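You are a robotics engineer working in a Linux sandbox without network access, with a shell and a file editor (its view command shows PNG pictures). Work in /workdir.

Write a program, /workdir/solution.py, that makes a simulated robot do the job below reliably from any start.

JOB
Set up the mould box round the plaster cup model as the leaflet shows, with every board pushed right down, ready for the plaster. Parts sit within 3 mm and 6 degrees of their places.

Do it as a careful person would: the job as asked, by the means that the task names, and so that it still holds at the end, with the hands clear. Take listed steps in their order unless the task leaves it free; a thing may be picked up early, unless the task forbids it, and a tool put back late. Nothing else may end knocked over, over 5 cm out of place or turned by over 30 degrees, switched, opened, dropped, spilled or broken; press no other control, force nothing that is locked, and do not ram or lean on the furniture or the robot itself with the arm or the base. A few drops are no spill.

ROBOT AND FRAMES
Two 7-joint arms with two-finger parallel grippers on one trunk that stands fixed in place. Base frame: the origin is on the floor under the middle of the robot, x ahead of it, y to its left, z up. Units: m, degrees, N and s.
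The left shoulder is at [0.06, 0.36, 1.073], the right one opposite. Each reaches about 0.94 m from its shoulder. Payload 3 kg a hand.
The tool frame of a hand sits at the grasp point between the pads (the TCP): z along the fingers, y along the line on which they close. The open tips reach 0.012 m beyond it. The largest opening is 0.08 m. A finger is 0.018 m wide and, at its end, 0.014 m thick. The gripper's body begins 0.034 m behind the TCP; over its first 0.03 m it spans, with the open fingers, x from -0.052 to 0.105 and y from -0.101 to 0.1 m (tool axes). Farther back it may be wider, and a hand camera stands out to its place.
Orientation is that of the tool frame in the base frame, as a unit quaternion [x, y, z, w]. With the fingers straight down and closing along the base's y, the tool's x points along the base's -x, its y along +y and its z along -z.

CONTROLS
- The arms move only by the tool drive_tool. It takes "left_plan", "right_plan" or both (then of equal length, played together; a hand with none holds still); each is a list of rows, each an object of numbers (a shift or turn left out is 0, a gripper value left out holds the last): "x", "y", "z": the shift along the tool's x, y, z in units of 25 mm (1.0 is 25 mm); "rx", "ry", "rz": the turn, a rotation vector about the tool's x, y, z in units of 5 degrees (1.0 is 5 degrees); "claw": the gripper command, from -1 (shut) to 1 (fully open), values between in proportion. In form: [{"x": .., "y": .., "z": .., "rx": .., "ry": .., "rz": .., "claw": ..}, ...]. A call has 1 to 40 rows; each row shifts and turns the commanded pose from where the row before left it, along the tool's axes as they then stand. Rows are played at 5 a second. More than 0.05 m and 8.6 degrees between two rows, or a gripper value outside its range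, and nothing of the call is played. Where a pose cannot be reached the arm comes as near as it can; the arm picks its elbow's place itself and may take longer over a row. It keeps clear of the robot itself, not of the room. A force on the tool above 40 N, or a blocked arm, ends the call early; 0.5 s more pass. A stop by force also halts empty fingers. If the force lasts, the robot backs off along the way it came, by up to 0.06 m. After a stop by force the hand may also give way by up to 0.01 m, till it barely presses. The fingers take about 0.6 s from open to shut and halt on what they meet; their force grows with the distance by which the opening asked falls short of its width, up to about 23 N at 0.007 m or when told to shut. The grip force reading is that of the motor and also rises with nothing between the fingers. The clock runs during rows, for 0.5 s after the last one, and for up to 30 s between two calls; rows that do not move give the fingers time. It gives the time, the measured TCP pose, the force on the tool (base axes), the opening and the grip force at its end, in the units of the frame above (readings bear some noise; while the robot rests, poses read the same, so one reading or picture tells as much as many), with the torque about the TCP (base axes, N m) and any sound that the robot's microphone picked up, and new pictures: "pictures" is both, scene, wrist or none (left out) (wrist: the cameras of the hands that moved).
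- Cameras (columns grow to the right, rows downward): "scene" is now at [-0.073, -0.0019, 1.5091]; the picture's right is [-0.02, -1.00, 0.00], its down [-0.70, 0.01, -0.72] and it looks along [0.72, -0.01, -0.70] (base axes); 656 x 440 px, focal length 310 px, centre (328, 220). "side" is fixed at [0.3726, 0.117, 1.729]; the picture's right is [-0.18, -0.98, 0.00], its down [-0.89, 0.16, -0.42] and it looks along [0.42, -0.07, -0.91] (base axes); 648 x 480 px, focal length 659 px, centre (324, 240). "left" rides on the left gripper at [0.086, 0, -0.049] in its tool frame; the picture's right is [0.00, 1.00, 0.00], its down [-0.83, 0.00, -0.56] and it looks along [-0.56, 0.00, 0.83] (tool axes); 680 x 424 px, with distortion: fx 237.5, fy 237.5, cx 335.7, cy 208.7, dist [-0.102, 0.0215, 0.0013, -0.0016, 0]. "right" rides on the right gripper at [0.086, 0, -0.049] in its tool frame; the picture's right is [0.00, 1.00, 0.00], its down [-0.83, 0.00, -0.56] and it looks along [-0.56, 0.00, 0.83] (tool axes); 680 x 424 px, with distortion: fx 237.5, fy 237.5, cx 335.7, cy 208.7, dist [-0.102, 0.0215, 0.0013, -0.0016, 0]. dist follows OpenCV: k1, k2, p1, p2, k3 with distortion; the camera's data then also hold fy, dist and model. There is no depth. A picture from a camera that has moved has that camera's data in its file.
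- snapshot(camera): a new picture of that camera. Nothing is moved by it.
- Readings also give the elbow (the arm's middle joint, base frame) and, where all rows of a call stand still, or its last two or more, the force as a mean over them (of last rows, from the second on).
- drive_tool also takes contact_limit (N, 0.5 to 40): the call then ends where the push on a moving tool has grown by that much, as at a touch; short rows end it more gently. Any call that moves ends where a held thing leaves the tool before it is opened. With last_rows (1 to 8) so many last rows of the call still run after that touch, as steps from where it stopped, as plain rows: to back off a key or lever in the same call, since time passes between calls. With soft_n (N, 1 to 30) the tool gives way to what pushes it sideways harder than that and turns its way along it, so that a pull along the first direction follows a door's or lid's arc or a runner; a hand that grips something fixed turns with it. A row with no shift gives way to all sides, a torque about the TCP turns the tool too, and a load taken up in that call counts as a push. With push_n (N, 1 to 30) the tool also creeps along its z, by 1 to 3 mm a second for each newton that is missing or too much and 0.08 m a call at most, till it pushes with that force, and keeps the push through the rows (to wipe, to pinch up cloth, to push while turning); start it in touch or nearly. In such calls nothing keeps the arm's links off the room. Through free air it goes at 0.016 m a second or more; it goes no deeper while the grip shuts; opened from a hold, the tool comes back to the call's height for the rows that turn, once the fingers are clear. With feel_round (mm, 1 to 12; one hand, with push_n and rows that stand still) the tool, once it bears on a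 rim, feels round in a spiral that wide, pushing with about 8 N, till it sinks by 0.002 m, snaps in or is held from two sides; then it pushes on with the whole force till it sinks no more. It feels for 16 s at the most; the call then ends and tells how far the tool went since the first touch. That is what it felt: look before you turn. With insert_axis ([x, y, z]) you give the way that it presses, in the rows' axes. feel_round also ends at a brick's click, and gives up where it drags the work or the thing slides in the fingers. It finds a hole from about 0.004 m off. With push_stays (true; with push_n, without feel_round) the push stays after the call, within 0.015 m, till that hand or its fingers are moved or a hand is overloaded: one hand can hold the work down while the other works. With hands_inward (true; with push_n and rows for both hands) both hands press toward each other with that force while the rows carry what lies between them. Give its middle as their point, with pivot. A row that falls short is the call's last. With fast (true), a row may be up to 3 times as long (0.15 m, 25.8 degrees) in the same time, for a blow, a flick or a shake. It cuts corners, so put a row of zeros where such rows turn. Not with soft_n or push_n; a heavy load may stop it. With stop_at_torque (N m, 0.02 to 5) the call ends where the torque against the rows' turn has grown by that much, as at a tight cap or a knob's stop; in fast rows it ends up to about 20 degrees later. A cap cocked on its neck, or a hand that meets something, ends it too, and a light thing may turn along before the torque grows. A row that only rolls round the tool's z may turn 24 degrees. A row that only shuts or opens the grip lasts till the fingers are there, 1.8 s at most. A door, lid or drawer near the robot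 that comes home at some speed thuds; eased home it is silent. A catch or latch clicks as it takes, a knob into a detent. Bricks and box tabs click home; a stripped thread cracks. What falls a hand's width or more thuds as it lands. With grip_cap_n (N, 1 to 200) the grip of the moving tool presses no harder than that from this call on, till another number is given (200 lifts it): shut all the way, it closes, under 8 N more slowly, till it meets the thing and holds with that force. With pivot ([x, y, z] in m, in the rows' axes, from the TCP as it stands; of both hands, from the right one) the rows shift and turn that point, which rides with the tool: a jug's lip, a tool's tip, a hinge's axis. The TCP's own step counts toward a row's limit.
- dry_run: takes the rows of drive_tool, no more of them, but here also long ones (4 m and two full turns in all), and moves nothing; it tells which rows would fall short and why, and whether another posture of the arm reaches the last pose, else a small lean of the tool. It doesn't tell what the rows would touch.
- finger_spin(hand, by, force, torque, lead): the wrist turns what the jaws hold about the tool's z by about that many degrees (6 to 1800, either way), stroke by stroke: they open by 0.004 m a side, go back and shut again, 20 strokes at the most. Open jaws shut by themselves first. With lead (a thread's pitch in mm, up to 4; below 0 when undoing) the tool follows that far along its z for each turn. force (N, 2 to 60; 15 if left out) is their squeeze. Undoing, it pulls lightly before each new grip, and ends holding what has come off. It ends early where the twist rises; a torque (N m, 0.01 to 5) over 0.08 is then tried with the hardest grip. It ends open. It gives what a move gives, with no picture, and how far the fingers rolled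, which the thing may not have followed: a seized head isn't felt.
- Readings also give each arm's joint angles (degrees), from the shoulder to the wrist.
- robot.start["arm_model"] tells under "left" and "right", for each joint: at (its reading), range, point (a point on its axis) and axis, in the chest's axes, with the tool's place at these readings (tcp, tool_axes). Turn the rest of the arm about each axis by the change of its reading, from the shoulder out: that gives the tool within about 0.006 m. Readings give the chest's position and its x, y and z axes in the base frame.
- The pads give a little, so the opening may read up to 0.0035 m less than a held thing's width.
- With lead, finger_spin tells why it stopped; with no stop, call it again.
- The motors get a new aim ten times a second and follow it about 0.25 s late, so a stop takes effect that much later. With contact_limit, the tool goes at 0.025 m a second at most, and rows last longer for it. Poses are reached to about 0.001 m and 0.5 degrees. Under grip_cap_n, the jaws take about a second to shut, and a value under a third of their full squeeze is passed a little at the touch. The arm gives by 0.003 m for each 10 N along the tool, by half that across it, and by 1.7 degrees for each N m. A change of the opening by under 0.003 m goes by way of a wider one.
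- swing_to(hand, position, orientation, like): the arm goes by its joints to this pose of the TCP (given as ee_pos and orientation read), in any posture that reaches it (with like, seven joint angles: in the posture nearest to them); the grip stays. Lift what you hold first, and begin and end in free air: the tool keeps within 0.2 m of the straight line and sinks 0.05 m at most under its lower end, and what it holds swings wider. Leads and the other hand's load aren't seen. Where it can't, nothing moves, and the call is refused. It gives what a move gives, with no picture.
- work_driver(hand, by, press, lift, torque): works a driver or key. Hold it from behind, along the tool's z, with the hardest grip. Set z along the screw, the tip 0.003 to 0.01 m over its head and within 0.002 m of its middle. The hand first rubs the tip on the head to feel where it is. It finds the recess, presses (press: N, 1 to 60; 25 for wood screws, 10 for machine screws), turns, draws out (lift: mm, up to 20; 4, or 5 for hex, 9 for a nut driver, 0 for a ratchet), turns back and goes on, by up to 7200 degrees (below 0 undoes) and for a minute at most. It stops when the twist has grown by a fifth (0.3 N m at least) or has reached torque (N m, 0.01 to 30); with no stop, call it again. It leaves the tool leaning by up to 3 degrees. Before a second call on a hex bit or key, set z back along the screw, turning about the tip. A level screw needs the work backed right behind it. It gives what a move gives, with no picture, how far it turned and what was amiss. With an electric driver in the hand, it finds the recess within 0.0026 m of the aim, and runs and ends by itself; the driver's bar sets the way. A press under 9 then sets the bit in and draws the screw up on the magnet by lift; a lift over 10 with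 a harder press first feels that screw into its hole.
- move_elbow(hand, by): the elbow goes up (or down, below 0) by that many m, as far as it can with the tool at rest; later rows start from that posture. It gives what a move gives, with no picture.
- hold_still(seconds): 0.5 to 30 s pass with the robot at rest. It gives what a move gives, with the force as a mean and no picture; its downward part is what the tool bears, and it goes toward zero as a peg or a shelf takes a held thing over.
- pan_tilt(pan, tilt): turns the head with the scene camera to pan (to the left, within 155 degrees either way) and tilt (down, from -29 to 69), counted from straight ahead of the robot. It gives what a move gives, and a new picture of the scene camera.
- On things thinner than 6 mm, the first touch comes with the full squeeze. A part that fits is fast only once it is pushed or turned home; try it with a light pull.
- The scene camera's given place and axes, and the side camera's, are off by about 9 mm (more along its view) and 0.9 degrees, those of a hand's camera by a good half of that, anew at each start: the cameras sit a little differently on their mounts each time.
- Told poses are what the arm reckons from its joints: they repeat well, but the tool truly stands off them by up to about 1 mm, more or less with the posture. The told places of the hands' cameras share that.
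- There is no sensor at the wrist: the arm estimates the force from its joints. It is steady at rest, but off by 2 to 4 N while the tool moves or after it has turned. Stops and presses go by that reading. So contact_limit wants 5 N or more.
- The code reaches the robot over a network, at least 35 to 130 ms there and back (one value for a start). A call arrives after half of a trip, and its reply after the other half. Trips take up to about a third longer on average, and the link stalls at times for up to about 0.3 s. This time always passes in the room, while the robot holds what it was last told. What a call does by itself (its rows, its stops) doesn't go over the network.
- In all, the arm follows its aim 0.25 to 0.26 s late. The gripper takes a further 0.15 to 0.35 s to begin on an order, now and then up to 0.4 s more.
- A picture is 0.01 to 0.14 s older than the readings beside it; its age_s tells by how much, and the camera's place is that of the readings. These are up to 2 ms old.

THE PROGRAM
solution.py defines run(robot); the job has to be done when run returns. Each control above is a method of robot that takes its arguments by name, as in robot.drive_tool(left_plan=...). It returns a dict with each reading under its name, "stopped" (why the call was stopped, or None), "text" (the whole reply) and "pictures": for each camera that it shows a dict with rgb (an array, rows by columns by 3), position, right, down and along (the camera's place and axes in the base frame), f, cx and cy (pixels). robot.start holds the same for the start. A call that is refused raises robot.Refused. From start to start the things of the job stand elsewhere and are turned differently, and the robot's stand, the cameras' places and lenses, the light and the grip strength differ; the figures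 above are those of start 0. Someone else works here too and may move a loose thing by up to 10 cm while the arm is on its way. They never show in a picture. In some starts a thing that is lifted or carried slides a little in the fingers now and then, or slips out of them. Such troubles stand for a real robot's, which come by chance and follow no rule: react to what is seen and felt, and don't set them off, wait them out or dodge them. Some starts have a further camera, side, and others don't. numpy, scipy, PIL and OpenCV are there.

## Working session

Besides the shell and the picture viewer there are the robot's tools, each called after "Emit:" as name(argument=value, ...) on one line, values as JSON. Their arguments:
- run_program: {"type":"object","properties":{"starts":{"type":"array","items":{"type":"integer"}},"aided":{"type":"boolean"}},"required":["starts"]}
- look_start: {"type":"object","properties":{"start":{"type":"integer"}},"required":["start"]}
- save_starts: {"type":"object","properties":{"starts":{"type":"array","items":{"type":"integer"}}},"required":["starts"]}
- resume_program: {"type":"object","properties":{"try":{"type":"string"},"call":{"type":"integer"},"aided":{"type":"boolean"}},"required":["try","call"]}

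Start 0 reads:
time: 0.0
left_ee_pos: [0.5191, 0.1914, 0.988]
left_orientation: [-0.001, 1.0, 0.0, 0.0]
left_ft_force: [0.0, 0.0, 0.0]
left_moment: [0.0, 0.0, 0.0]
left_opening: 0.0801
left_grip_force: 0.2
left_joint angles: [14.3, -3.6, 5.8, 136.1, 0.5, 47.6, 19.8]
left_elbow: [0.1181, 0.337, 1.394]
right_ee_pos: [0.6301, -0.2713, 1.0065]
right_orientation: [0.0, 1.0, 0.0, 0.0]
right_ft_force: [0.0, 0.0, 0.0]
right_moment: [0.0, 0.0, 0.0]
right_opening: 0.0801
right_grip_force: 0.1
right_joint angles: [6.4, 8.8, 2.6, 117.3, -0.5, 54.0, 9.2]
right_elbow: [0.1891, -0.3418, 1.3729]
chest position: [0.0001, -0.0002, 1.073]
chest axes: [[1.0, 0.0004, 0.0], [-0.0004, 1.0, 0.0], [0.0, 0.0, 1.0]]
head pan, tilt: [-1.2, 44.3]
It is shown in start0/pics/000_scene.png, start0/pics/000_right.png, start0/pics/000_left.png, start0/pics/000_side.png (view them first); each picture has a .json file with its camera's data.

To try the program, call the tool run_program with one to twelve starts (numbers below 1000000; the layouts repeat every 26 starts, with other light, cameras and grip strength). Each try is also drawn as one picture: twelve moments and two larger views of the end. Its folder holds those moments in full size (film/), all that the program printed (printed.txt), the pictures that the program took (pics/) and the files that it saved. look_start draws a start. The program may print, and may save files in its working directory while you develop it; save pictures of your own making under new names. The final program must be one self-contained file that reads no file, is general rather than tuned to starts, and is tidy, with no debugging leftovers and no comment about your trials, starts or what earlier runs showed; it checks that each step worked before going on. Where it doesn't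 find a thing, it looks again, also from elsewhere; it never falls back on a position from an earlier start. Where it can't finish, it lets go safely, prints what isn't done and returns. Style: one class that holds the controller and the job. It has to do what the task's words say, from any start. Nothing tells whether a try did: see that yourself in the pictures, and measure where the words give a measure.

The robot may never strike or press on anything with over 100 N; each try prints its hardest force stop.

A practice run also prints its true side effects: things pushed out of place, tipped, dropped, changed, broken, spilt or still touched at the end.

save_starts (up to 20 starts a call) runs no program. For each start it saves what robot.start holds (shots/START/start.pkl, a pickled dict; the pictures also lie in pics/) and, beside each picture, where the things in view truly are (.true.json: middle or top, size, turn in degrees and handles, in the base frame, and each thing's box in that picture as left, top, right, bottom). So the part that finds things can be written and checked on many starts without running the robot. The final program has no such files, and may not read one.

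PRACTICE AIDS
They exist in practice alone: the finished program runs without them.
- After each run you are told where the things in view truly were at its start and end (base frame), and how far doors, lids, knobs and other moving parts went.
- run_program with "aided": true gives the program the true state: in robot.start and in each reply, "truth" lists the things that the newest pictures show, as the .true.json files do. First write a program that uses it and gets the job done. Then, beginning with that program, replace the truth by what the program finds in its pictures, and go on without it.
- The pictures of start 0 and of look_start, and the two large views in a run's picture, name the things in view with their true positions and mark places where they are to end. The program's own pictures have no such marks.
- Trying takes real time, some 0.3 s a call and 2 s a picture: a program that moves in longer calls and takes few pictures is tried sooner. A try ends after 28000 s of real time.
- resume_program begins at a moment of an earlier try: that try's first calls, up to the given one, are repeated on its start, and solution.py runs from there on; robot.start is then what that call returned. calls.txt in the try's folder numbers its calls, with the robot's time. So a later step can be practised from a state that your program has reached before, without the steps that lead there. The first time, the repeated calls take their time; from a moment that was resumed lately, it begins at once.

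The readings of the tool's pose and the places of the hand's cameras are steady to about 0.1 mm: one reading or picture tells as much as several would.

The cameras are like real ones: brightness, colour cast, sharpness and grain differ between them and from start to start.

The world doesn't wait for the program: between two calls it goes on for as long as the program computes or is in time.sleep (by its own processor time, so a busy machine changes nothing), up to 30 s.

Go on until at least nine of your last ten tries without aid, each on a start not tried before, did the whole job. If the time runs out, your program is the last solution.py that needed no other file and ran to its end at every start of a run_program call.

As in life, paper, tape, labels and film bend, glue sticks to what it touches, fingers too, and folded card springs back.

```bash
cd /workdir; ls -R . | head -50; cat start0/pics/*.json; nproc; free -g
```

```text
.:
pics
start0

./pics:

./start0:
pics

./start0/pics:
000_left.json
000_left.png
000_right.json
000_right.png
000_scene.json
000_scene.png
000_side.json
000_side.png
{"position": [0.4339, 0.1927, 1.0364], "right": [-0.0012, 1.0, -0.0009], "down": [0.827, 0.0014, 0.5622], "along": [0.5622, -0.0001, -0.827], "f": 237.5, "cx": 335.7, "cy": 208.7, "fy": 237.5, "dist": [-0.102, 0.0215, 0.0013, -0.0016, 0], "model": "radial", "age_s": 0.048}{"position": [0.5441, -0.2702, 1.0559], "right": [-0.0002, 1.0, -0.0005], "down": [0.8264, 0.0004, 0.5631], "along": [0.5631, -0.0004, -0.8264], "f": 237.5, "cx": 335.7, "cy": 208.7, "fy": 237.5, "dist": [-0.102, 0.0215, 0.0013, -0.0016, 0], "model": "radial", "age_s": 0.038}{"position": [-0.073, -0.0019, 1.5091], "right": [-0.0198, -0.9998, 0.0], "down": [-0.6978, 0.0139, -0.7162], "along": [0.716, -0.0142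, -0.6979], "f": 309.5, "cx": 328.0, "cy": 220.0, "age_s": 0.038}{"position": [0.3726, 0.117, 1.729], "right": [-0.1752, -0.9845, 0.0], "down": [-0.8918, 0.1587, -0.4237], "along": [0.4171, -0.0742, -0.9058], "f": 659.4, "cx": 324.0, "cy": 240.0, "age_s": 0.084}2
               total        used        free      shared  buff/cache   available
Mem:               3           0           3           0           0           3
Swap:              0           0           0
```

View /workdir/start0/pics/000_scene.png

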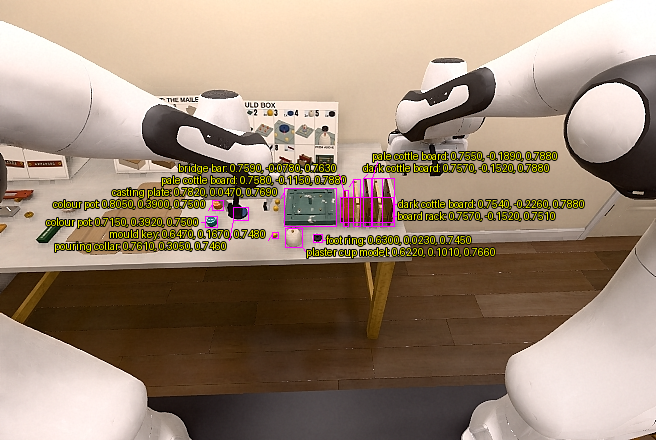

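View /workdir/start0/pics/000_right.png

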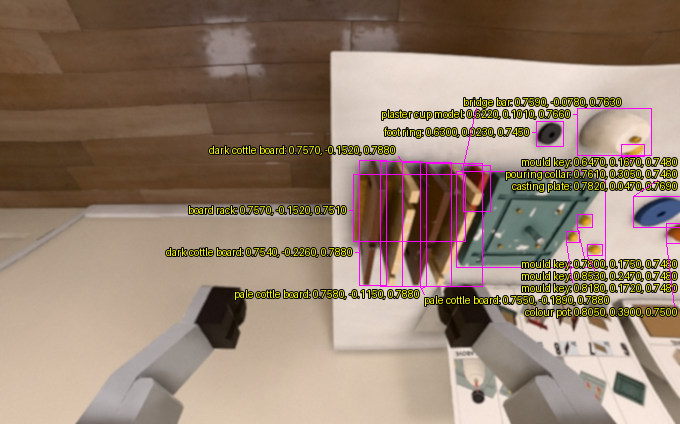

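View /workdir/start0/pics/000_left.png

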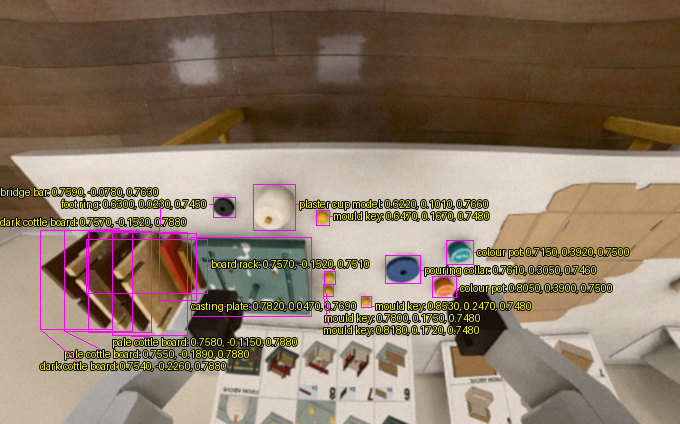

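View /workdir/start0/pics/000_side.png

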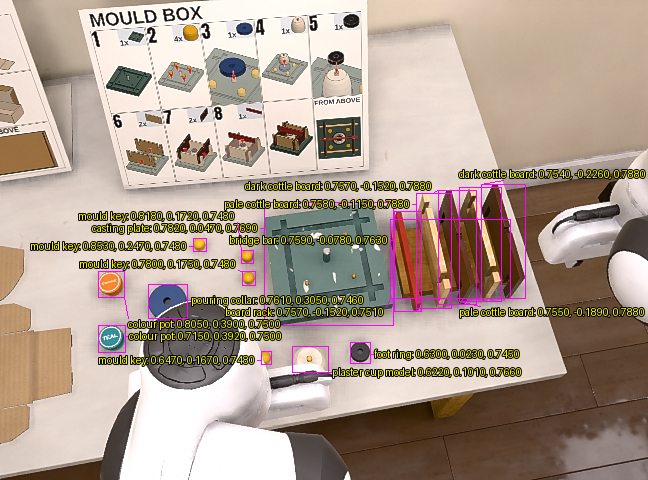

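Emit:
save_starts(starts=[0,1,2,3,4,5,6,7,8,9,10,11,12])

```text
shots/0: start.pkl, pics/000_scene.true.json, pics/000_right.true.json, pics/000_left.true.json, pics/000_side.true.json
shots/1: start.pkl, pics/000_scene.true.json, pics/000_right.true.json, pics/000_left.true.json, pics/000_side.true.json
shots/2: start.pkl, pics/000_scene.true.json, pics/000_right.true.json, pics/000_left.true.json, pics/000_side.true.json
shots/3: start.pkl, pics/000_scene.true.json, pics/000_right.true.json, pics/000_left.true.json, pics/000_side.true.json
shots/4: start.pkl, pics/000_scene.true.json, pics/000_right.true.json, pics/000_left.true.json, pics/000_side.true.json
shots/5: start.pkl, pics/000_scene.true.json, pics/000_right.true.json, pics/000_left.true.json, pics/000_side.true.json
shots/6: start.pkl, pics/000_scene.true.json, pics/000_right.true.json, pics/000_left.true.json, pics/000_side.true.json
shots/7: start.pkl, pics/000_scene.true.json, pics/000_right.true.json, pics/000_left.true.json, pics/000_side.true.json
shots/8: start.pkl, pics/000_scene.true.json, pics/000_right.true.json, pics/000_left.true.json, pics/000_side.true.json
shots/9: start.pkl, pics/000_scene.true.json, pics/000_right.true.json, pics/000_left.true.json, pics/000_side.true.json
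shots/10: start.pkl, pics/000_scene.true.json, pics/000_right.true.json, pics/000_left.true.json, pics/000_side.true.json
shots/11: start.pkl, pics/000_scene.true.json, pics/000_right.true.json, pics/000_left.true.json, pics/000_side.true.json
shots/12: start.pkl, pics/000_scene.true.json, pics/000_right.true.json, pics/000_left.true.json, pics/000_side.true.json
```

```bash
cd /workdir; ls -R shots | head -40; python -c "
from PIL import Image
im=Image.open('start0/pics/000_side.png').crop((70,0,380,200)).resize((1550,1000),Image.LANCZOS); im.save('/tmp/a.png')"; python --version; pip list 2>/dev/null
```

```text
shots:
0
1
10
11
12
2
3
4
5
6
7
8
9

shots/0:
pics
start.pkl

shots/0/pics:
000_left.json
000_left.png
000_left.true.json
000_right.json
000_right.png
000_right.true.json
000_scene.json
000_scene.png
000_scene.true.json
000_side.json
000_side.png
000_side.true.json

shots/1:
pics
start.pkl

shots/1/pics:
000_left.json
000_left.png
Python 3.13.15
```

View /tmp/a.png

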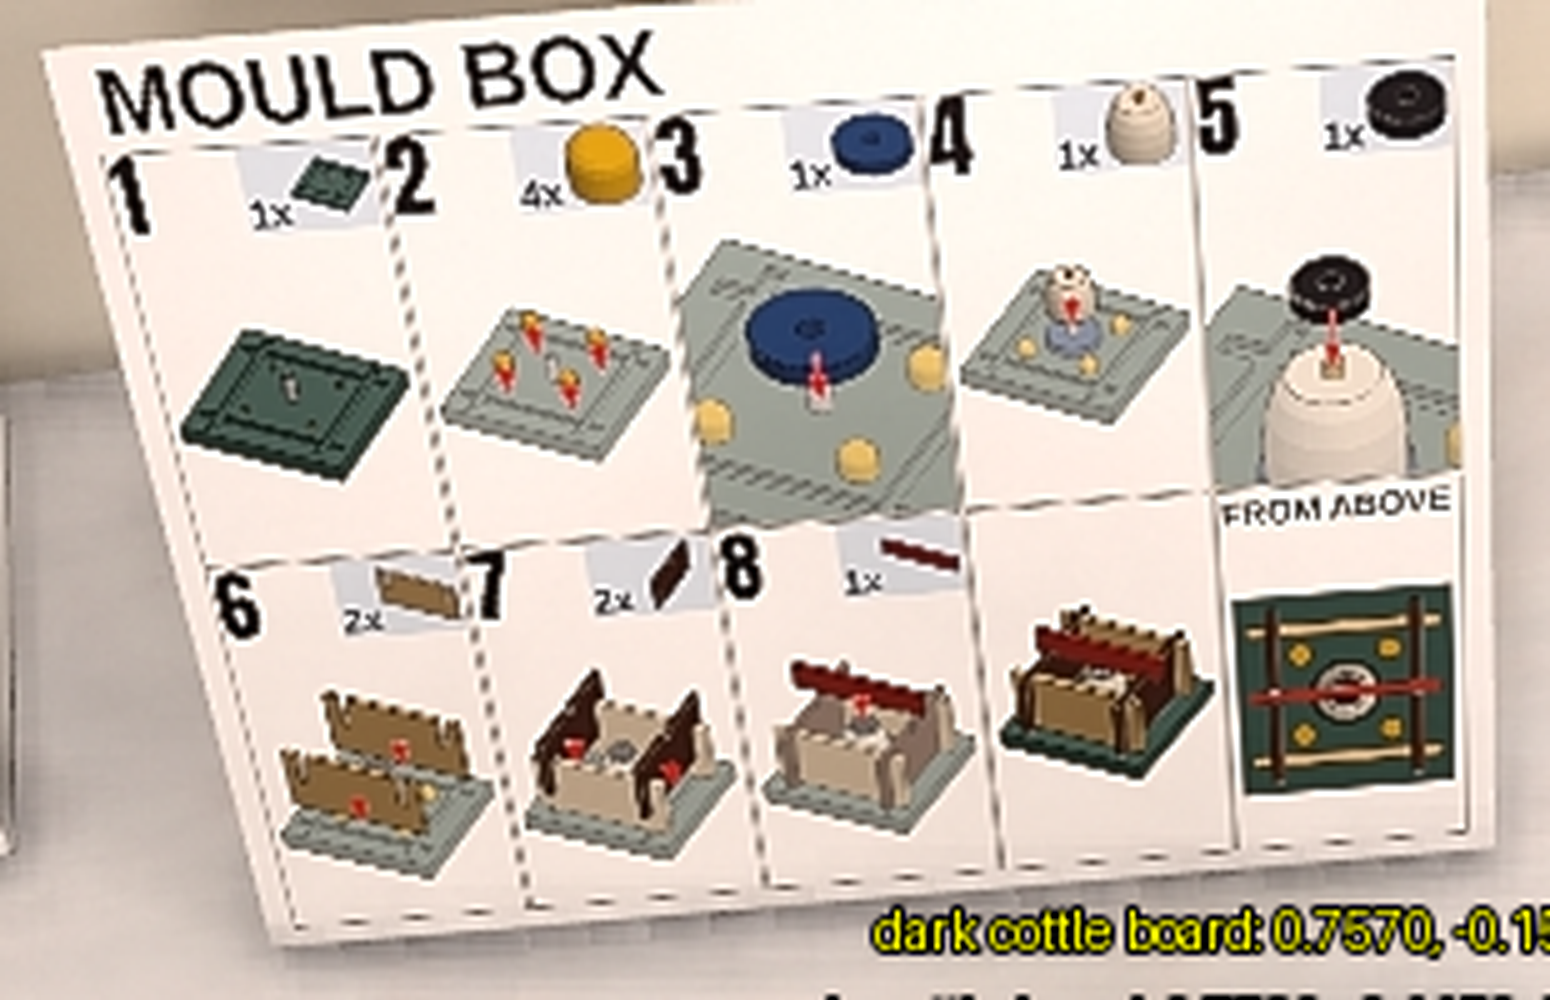

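```bash
cd /workdir; cat shots/0/pics/000_side.true.json; python -c "
import pickle,pprint
s=pickle.load(open('shots/0/start.pkl','rb'))
for k,v in s.items():
    if k=='pictures':
        for c,p in v.items(): print(c,{a:(b if a!='rgb' else b.shape) for a,b in p.items()})
    else: print(k,v)
import numpy,scipy,cv2,PIL
print(numpy.__version__,scipy.__version__,cv2.__version__,PIL.__version__)
"; python -c "import matplotlib" ; python -c "import mujoco"; python -c "import torch"; python -c "import sklearn"; which gcc g++
```

```text
{"time_s": 0.0, "things": [{"name": "casting plate", "centre": [0.782, 0.047, 0.769], "size": [0.18, 0.18, 0.058], "yaw": -91.0, "tilt": 0, "foot_top_z": [0.74, 0.798], "box": [264, 202, 393, 325]}, {"name": "mould key", "centre": [0.647, 0.167, 0.748], "size": [0.019, 0.019, 0.016], "yaw": -118.0, "tilt": 0, "foot_top_z": [0.74, 0.756], "box": [261, 351, 271, 364]}, {"name": "mould key", "centre": [0.78, 0.175, 0.748], "size": [0.019, 0.019, 0.016], "yaw": -90.0, "tilt": 0, "foot_top_z": [0.74, 0.756], "box": [242, 271, 255, 285]}, {"name": "mould key", "centre": [0.853, 0.247, 0.748], "size": [0.019, 0.019, 0.016], "yaw": -115.0, "tilt": 0, "foot_top_z": [0.74, 0.756], "box": [193, 238, 206, 251]}, {"name": "mould key", "centre": [0.818, 0.172, 0.748], "size": [0.019, 0.019, 0.016], "yaw": -67.0, "tilt": 0, "foot_top_z": [0.74, 0.756], "box": [241, 250, 253, 263]}, {"name": "pouring collar", "centre": [0.761, 0.305, 0.746], "size": [0.059, 0.059, 0.012], "yaw": -82.0, "tilt": 0, "foot_top_z": [0.74, 0.752], "box": [148, 284, 187, 318]}, {"name": "plaster cup model", "centre": [0.622, 0.101, 0.766], "size": [0.054, 0.054, 0.052], "yaw": -95.0, "tilt": 0, "foot_top_z": [0.74, 0.792], "box": [292, 346, 328, 372]}, {"name": "foot ring", "centre":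 [0.63, 0.023, 0.745], "size": [0.03, 0.03, 0.01], "yaw": -92.0, "tilt": 0, "foot_top_z": [0.74, 0.75], "box": [350, 342, 370, 363]}, {"name": "pale cottle board", "centre": [0.758, -0.115, 0.788], "size": [0.16, 0.009, 0.085], "yaw": -2.0, "tilt": 0, "foot_top_z": [0.746, 0.831], "box": [416, 193, 451, 308]}, {"name": "dark cottle board", "centre": [0.757, -0.152, 0.788], "size": [0.16, 0.009, 0.085], "yaw": -2.0, "tilt": 0, "foot_top_z": [0.746, 0.831], "box": [438, 190, 476, 304]}, {"name": "pale cottle board", "centre": [0.755, -0.189, 0.788], "size": [0.16, 0.009, 0.085], "yaw": -2.0, "tilt": 0, "foot_top_z": [0.746, 0.831], "box": [459, 187, 501, 301]}, {"name": "dark cottle board", "centre": [0.754, -0.226, 0.788], "size": [0.16, 0.009, 0.085], "yaw": -2.0, "tilt": 0, "foot_top_z": [0.746, 0.831], "box": [481, 184, 525, 298]}, {"name": "bridge bar", "centre": [0.759, -0.078, 0.763], "size": [0.16, 0.009, 0.034], "yaw": -2.0, "tilt": 0, "foot_top_z": [0.746, 0.78], "box": [394, 211, 421, 311]}, {"name": "board rack", "centre": [0.757, -0.152, 0.751], "size": [0.18, 0.11, 0.022], "yaw": -92.0, "tilt": 0, "foot_top_z": [0.74, 0.762], "box": [390, 219, 510, 298]}, {"name": "colour pot", "centre": [0.715, 0.392, 0.75], "size": [0.037, 0.037, 0.021], "yaw": -84.0, "tilt": 0, "foot_top_z": [0.74, 0.761], "box": [98, 325, 125, 352]}, {"name": "colour pot", "centre": [0.805, 0.39, 0.75], "size": [0.037, 0.037, 0.021], "yaw": -84.0, "tilt": 0, "foot_top_z": [0.74, 0.761], "box": [98, 271, 124, 297]}]}stopped None
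text time: 0.0
left_ee_pos: [0.5191, 0.1914, 0.988]
left_orientation: [-0.001, 1.0, 0.0, 0.0]
left_ft_force: [0.0, 0.0, 0.0]
left_moment: [0.0, 0.0, 0.0]
left_opening: 0.0801
left_grip_force: 0.2
left_joint angles: [14.3, -3.6, 5.8, 136.1, 0.5, 47.6, 19.8]
left_elbow: [0.1181, 0.337, 1.394]
right_ee_pos: [0.6301, -0.2713, 1.0065]
right_orientation: [0.0, 1.0, 0.0, 0.0]
right_ft_force: [0.0, 0.0, 0.0]
right_moment: [0.0, 0.0, 0.0]
right_opening: 0.0801
right_grip_force: 0.1
right_joint angles: [6.4, 8.8, 2.6, 117.3, -0.5, 54.0, 9.2]
right_elbow: [0.1891, -0.3418, 1.3729]
chest position: [0.0001, -0.0002, 1.073]
chest axes: [[1.0, 0.0004, 0.0], [-0.0004, 1.0, 0.0], [0.0, 0.0, 1.0]]
head pan, tilt: [-1.2, 44.3]
time 0.0
left_ee_pos [0.5191, 0.1914, 0.988]
left_orientation [-0.001, 1.0, 0.0, 0.0]
left_ft_force [0.0, 0.0, 0.0]
left_moment [0.0, 0.0, 0.0]
left_opening 0.0801
left_grip_force 0.2
left_joint angles [14.3, -3.6, 5.8, 136.1, 0.5, 47.6, 19.8]
left_elbow [0.1181, 0.337, 1.394]
right_ee_pos [0.6301, -0.2713, 1.0065]
right_orientation [0.0, 1.0, 0.0, 0.0]
right_ft_force [0.0, 0.0, 0.0]
right_moment [0.0, 0.0, 0.0]
right_opening 0.0801
right_grip_force 0.1
right_joint angles [6.4, 8.8, 2.6, 117.3, -0.5, 54.0, 9.2]
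right_elbow [0.1891, -0.3418, 1.3729]
chest position [0.0001, -0.0002, 1.073]
chest axes [[1.0, 0.0004, 0.0], [-0.0004, 1.0, 0.0], [0.0, 0.0, 1.0]]
head pan, tilt [-1.2, 44.3]
scene {'position': array([-0.073 , -0.0019,  1.5091]), 'right': array([-0.0198, -0.9998,  0.    ]), 'down': array([-0.6978,  0.0139, -0.7162]), 'along': array([ 0.716 , -0.0142, -0.6979]), 'f': 309.5, 'cx': 328.0, 'cy': 220.0, 'age_s': 0.038, 'rgb': (440, 656, 3)}
right {'position': array([ 0.5441, -0.2702,  1.0559]), 'right': array([-2.e-04,  1.e+00, -5.e-04]), 'down': array([8.264e-01, 4.000e-04, 5.631e-01]), 'along': array([ 5.631e-01, -4.000e-04, -8.264e-01]), 'f': 237.5, 'cx': 335.7, 'cy': 208.7, 'fy': 237.5, 'dist': array([-0.102 ,  0.0215,  0.0013, -0.0016,  0.    ]), 'model': 'radial', 'age_s': 0.038, 'rgb': (424, 680, 3)}
left {'position': array([0.4339, 0.1927, 1.0364]), 'right': array([-1.2e-03,  1.0e+00, -9.0e-04]), 'down': array([0.827 , 0.0014, 0.5622]), 'along': array([ 5.622e-01, -1.000e-04, -8.270e-01]), 'f': 237.5, 'cx': 335.7, 'cy': 208.7, 'fy': 237.5, 'dist': array([-0.102 ,  0.0215,  0.0013, -0.0016,  0.    ]), 'model': 'radial', 'age_s': 0.048, 'rgb': (424, 680, 3)}
side {'position': array([0.3726, 0.117 , 1.729 ]), 'right': array([-0.1752, -0.9845,  0.    ]), 'down': array([-0.8918,  0.1587, -0.4237]), 'along': array([ 0.4171, -0.0742, -0.9058]), 'f': 659.4, 'cx': 324.0, 'cy': 240.0, 'age_s': 0.084, 'rgb': (480, 648, 3)}
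arm_model {'left': {'at': [14.34, -3.64, 5.8, 136.09, 0.52, 47.57, 19.8], 'range': [[-164.0, 164.0], [-99.0, 99.0], [-164.0, 164.0], [6.0, 174.0], [-164.0, 164.0], [-33.0, 179.0], [-209.0, 119.0]], 'point': [[0.06, 0.36, 0.0], [0.06, 0.36, 0.0], [0.0405, 0.365, 0.3154], [0.1178, 0.3366, 0.3206], [0.4366, 0.2212, 0.1222], [0.4366, 0.2212, 0.1222], [0.5193, 0.1914, 0.0151]], 'axis': [[0.0, 0.0, -1.0], [0.2476, 0.9689, 0.0], [0.0616, -0.0157, -0.998], [0.344, 0.9389, 0.0064], [-0.6941, 0.2497, 0.6751], [0.3382, 0.9411, -0.0003], [0.0007, 0.0001, 1.0]], 'slides': [False, False, False, False, False, False, False], 'tcp': [0.5192, 0.1914, -0.0849], 'tool_axes': [[-1.0, -0.0006, 0.0007], [-0.0006, 1.0, -0.0001], [-0.0007, -0.0001, -1.0]]}, 'right': {'at': [6.36, 8.78, 2.55, 117.28, -0.46, 53.95, 9.16], 'range': [[-164.0, 164.0], [-99.0, 99.0], [-164.0, 164.0], [6.0, 174.0], [-164.0, 164.0], [-33.0, 179.0], [-209.0, 119.0]], 'point': [[0.06, -0.36, 0.0], [0.06, -0.36, 0.0], [0.1079, -0.3547, 0.3123], [0.1885, -0.342, 0.2997], [0.543, -0.2855, 0.1404], [0.543, -0.2855, 0.1404], [0.6299, -0.2715, 0.0334]], 'axis': [[0.0, 0.0, 1.0], [-0.1107, 0.9939, 0.0], [0.1517, 0.0169, 0.9883], [-0.1543, 0.988, 0.0068], [0.7982, 0.1287, -0.5885], [-0.159, 0.9873, 0.0003], [0.0, 0.0003, -1.0]], 'slides': [False, False, False, False, False, False, False], 'tcp': [0.6299, -0.2715, -0.0666], 'tool_axes': [[-1.0, 0.0002, 0.0], [0.0002, 1.0, 0.0003], [0.0, 0.0003, -1.0]]}}
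2.3.5 1.16.1 4.12.0 12.3.0Traceback (most recent call last):
  File "<string>", line 1, in <module>
    import matplotlib
ModuleNotFoundError: No module named 'matplotlib'
Traceback (most recent call last):
  File "<string>", line 1, in <module>
    import torch
ModuleNotFoundError: No module named 'torch'
Traceback (most recent call last):
  File "<string>", line 1, in <module>
    import sklearn
ModuleNotFoundError: No module named 'sklearn'
which: no gcc in (/usr/local/sbin:/usr/local/bin:/usr/sbin:/usr/bin:/sbin:/bin)
which: no g++ in (/usr/local/sbin:/usr/local/bin:/usr/sbin:/usr/bin:/sbin:/bin)
```

Emit:
save_starts(starts=[13,14,15,16,17,18,19,20,21,22,23,24,25])

```text
shots/13: start.pkl, pics/000_scene.true.json, pics/000_right.true.json, pics/000_left.true.json, pics/000_side.true.json
shots/14: start.pkl, pics/000_scene.true.json, pics/000_right.true.json, pics/000_left.true.json, pics/000_side.true.json
shots/15: start.pkl, pics/000_scene.true.json, pics/000_right.true.json, pics/000_left.true.json, pics/000_side.true.json
shots/16: start.pkl, pics/000_scene.true.json, pics/000_right.true.json, pics/000_left.true.json, pics/000_side.true.json
shots/17: start.pkl, pics/000_scene.true.json, pics/000_right.true.json, pics/000_left.true.json, pics/000_side.true.json
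shots/18: start.pkl, pics/000_scene.true.json, pics/000_right.true.json, pics/000_left.true.json, pics/000_side.true.json
shots/19: start.pkl, pics/000_scene.true.json, pics/000_right.true.json, pics/000_left.true.json, pics/000_side.true.json
shots/20: start.pkl, pics/000_scene.true.json, pics/000_right.true.json, pics/000_left.true.json, pics/000_side.true.json
shots/21: start.pkl, pics/000_scene.true.json, pics/000_right.true.json, pics/000_left.true.json, pics/000_side.true.json
shots/22: start.pkl, pics/000_scene.true.json, pics/000_right.true.json, pics/000_left.true.json, pics/000_side.true.json
shots/23: start.pkl, pics/000_scene.true.json, pics/000_right.true.json, pics/000_left.true.json, pics/000_side.true.json
shots/24: start.pkl, pics/000_scene.true.json, pics/000_right.true.json, pics/000_left.true.json, pics/000_side.true.json
shots/25: start.pkl, pics/000_scene.true.json, pics/000_right.true.json, pics/000_left.true.json, pics/000_side.true.json
```

```bash
cd /workdir; cat > summ.py <<'E'
import json,glob,pickle
import numpy as np
for s in range(26):
    th={}
    for f in glob.glob(f'shots/{s}/pics/*.true.json'):
        for t in json.load(open(f))['things']:
            th[(t['name'],tuple(t['centre']))]=t
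    st=pickle.load(open(f'shots/{s}/start.pkl','rb'))
    print('---',s,st['left_ee_pos'],st['right_ee_pos'],st['head pan, tilt'],st['chest position'])
    by={}
    for (n,c),t in th.items(): by.setdefault(n,[]).append(t)
    for n,l in sorted(by.items()):
        print('  ',n,l[0]['size'],' '.join(f"{t['centre']}@{t['yaw']:.0f}" for t in l))
E
python summ.py > /tmp/summ.txt; head -75 /tmp/summ.txt; grep -E "casting" /tmp/summ.txt
python -c "
from PIL import Image
import pickle
for g in range(2):
  W=Image.new('RGB',(648*3,480*3))
  for i in range(9):
    s=pickle.load(open(f'shots/{g*9+i+1}/start.pkl','rb'))
    W.paste(Image.fromarray(s['pictures']['side']['rgb']),((i%3)*648,(i//3)*480))
  W.save(f'/tmp/m{g}.png')
"
```

```text
--- 0 [0.5191, 0.1914, 0.988] [0.6301, -0.2713, 1.0065] [-1.2, 44.3] [0.0001, -0.0002, 1.073]
   board rack [0.18, 0.11, 0.022] [0.757, -0.152, 0.751]@-92
   bridge bar [0.16, 0.009, 0.034] [0.759, -0.078, 0.763]@-2
   casting plate [0.18, 0.18, 0.058] [0.782, 0.047, 0.769]@-91
   colour pot [0.037, 0.037, 0.021] [0.715, 0.392, 0.75]@-84 [0.805, 0.39, 0.75]@-84
   dark cottle board [0.16, 0.009, 0.085] [0.757, -0.152, 0.788]@-2 [0.754, -0.226, 0.788]@-2
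   foot ring [0.03, 0.03, 0.01] [0.63, 0.023, 0.745]@-92
   mould key [0.019, 0.019, 0.016] [0.647, 0.167, 0.748]@-118 [0.78, 0.175, 0.748]@-90 [0.853, 0.247, 0.748]@-115 [0.818, 0.172, 0.748]@-67
   pale cottle board [0.16, 0.009, 0.085] [0.758, -0.115, 0.788]@-2 [0.755, -0.189, 0.788]@-2
   plaster cup model [0.054, 0.054, 0.052] [0.622, 0.101, 0.766]@-95
   pouring collar [0.059, 0.059, 0.012] [0.761, 0.305, 0.746]@-82
--- 1 [0.4769, 0.1941, 1.0768] [0.5623, -0.1546, 1.0724] [0.7, 43.6] [0.0001, 0.0002, 1.0731]
   board rack [0.18, 0.11, 0.022] [0.724, -0.157, 0.751]@-98
   bridge bar [0.16, 0.009, 0.034] [0.734, -0.084, 0.763]@-8
   casting plate [0.18, 0.18, 0.058] [0.79, 0.073, 0.769]@-101
   colour pot [0.037, 0.037, 0.021] [0.715, 0.392, 0.75]@-84
   dark cottle board [0.16, 0.009, 0.085] [0.724, -0.157, 0.788]@-8 [0.713, -0.23, 0.788]@-8
   foot ring [0.03, 0.03, 0.01] [0.618, -0.041, 0.745]@-75
   mould key [0.019, 0.019, 0.016] [0.719, 0.254, 0.748]@-71 [0.86, 0.273, 0.748]@-127 [0.727, 0.212, 0.748]@-98 [0.885, 0.213, 0.748]@-73
   pale cottle board [0.16, 0.009, 0.085] [0.729, -0.12, 0.788]@-8 [0.718, -0.194, 0.788]@-8
   plaster cup model [0.054, 0.054, 0.052] [0.629, 0.106, 0.766]@-80
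   pouring collar [0.059, 0.059, 0.012] [0.599, 0.184, 0.746]@-87
--- 2 [0.5087, 0.2944, 1.0656] [0.5551, -0.1444, 1.0285] [2.7, 43.3] [0.0001, -0.0001, 1.073]
   board rack [0.18, 0.11, 0.022] [0.818, -0.157, 0.751]@-87
   bridge bar [0.16, 0.009, 0.034] [0.814, -0.083, 0.763]@3
   casting plate [0.18, 0.18, 0.058] [0.782, 0.047, 0.769]@-91
   casting plate [0.18, 0.18, 0.058] [0.79, 0.073, 0.769]@-101Traceback (most recent call last):
  File "/workdir/summ.py", line 13, in <module>
    print('  ',n,l[0]['size'],' '.join(f"{t['centre']}@{t['yaw']:.0f}" for t in l))
                 ~~~~^^^^^^^^
KeyError: 'size'
```

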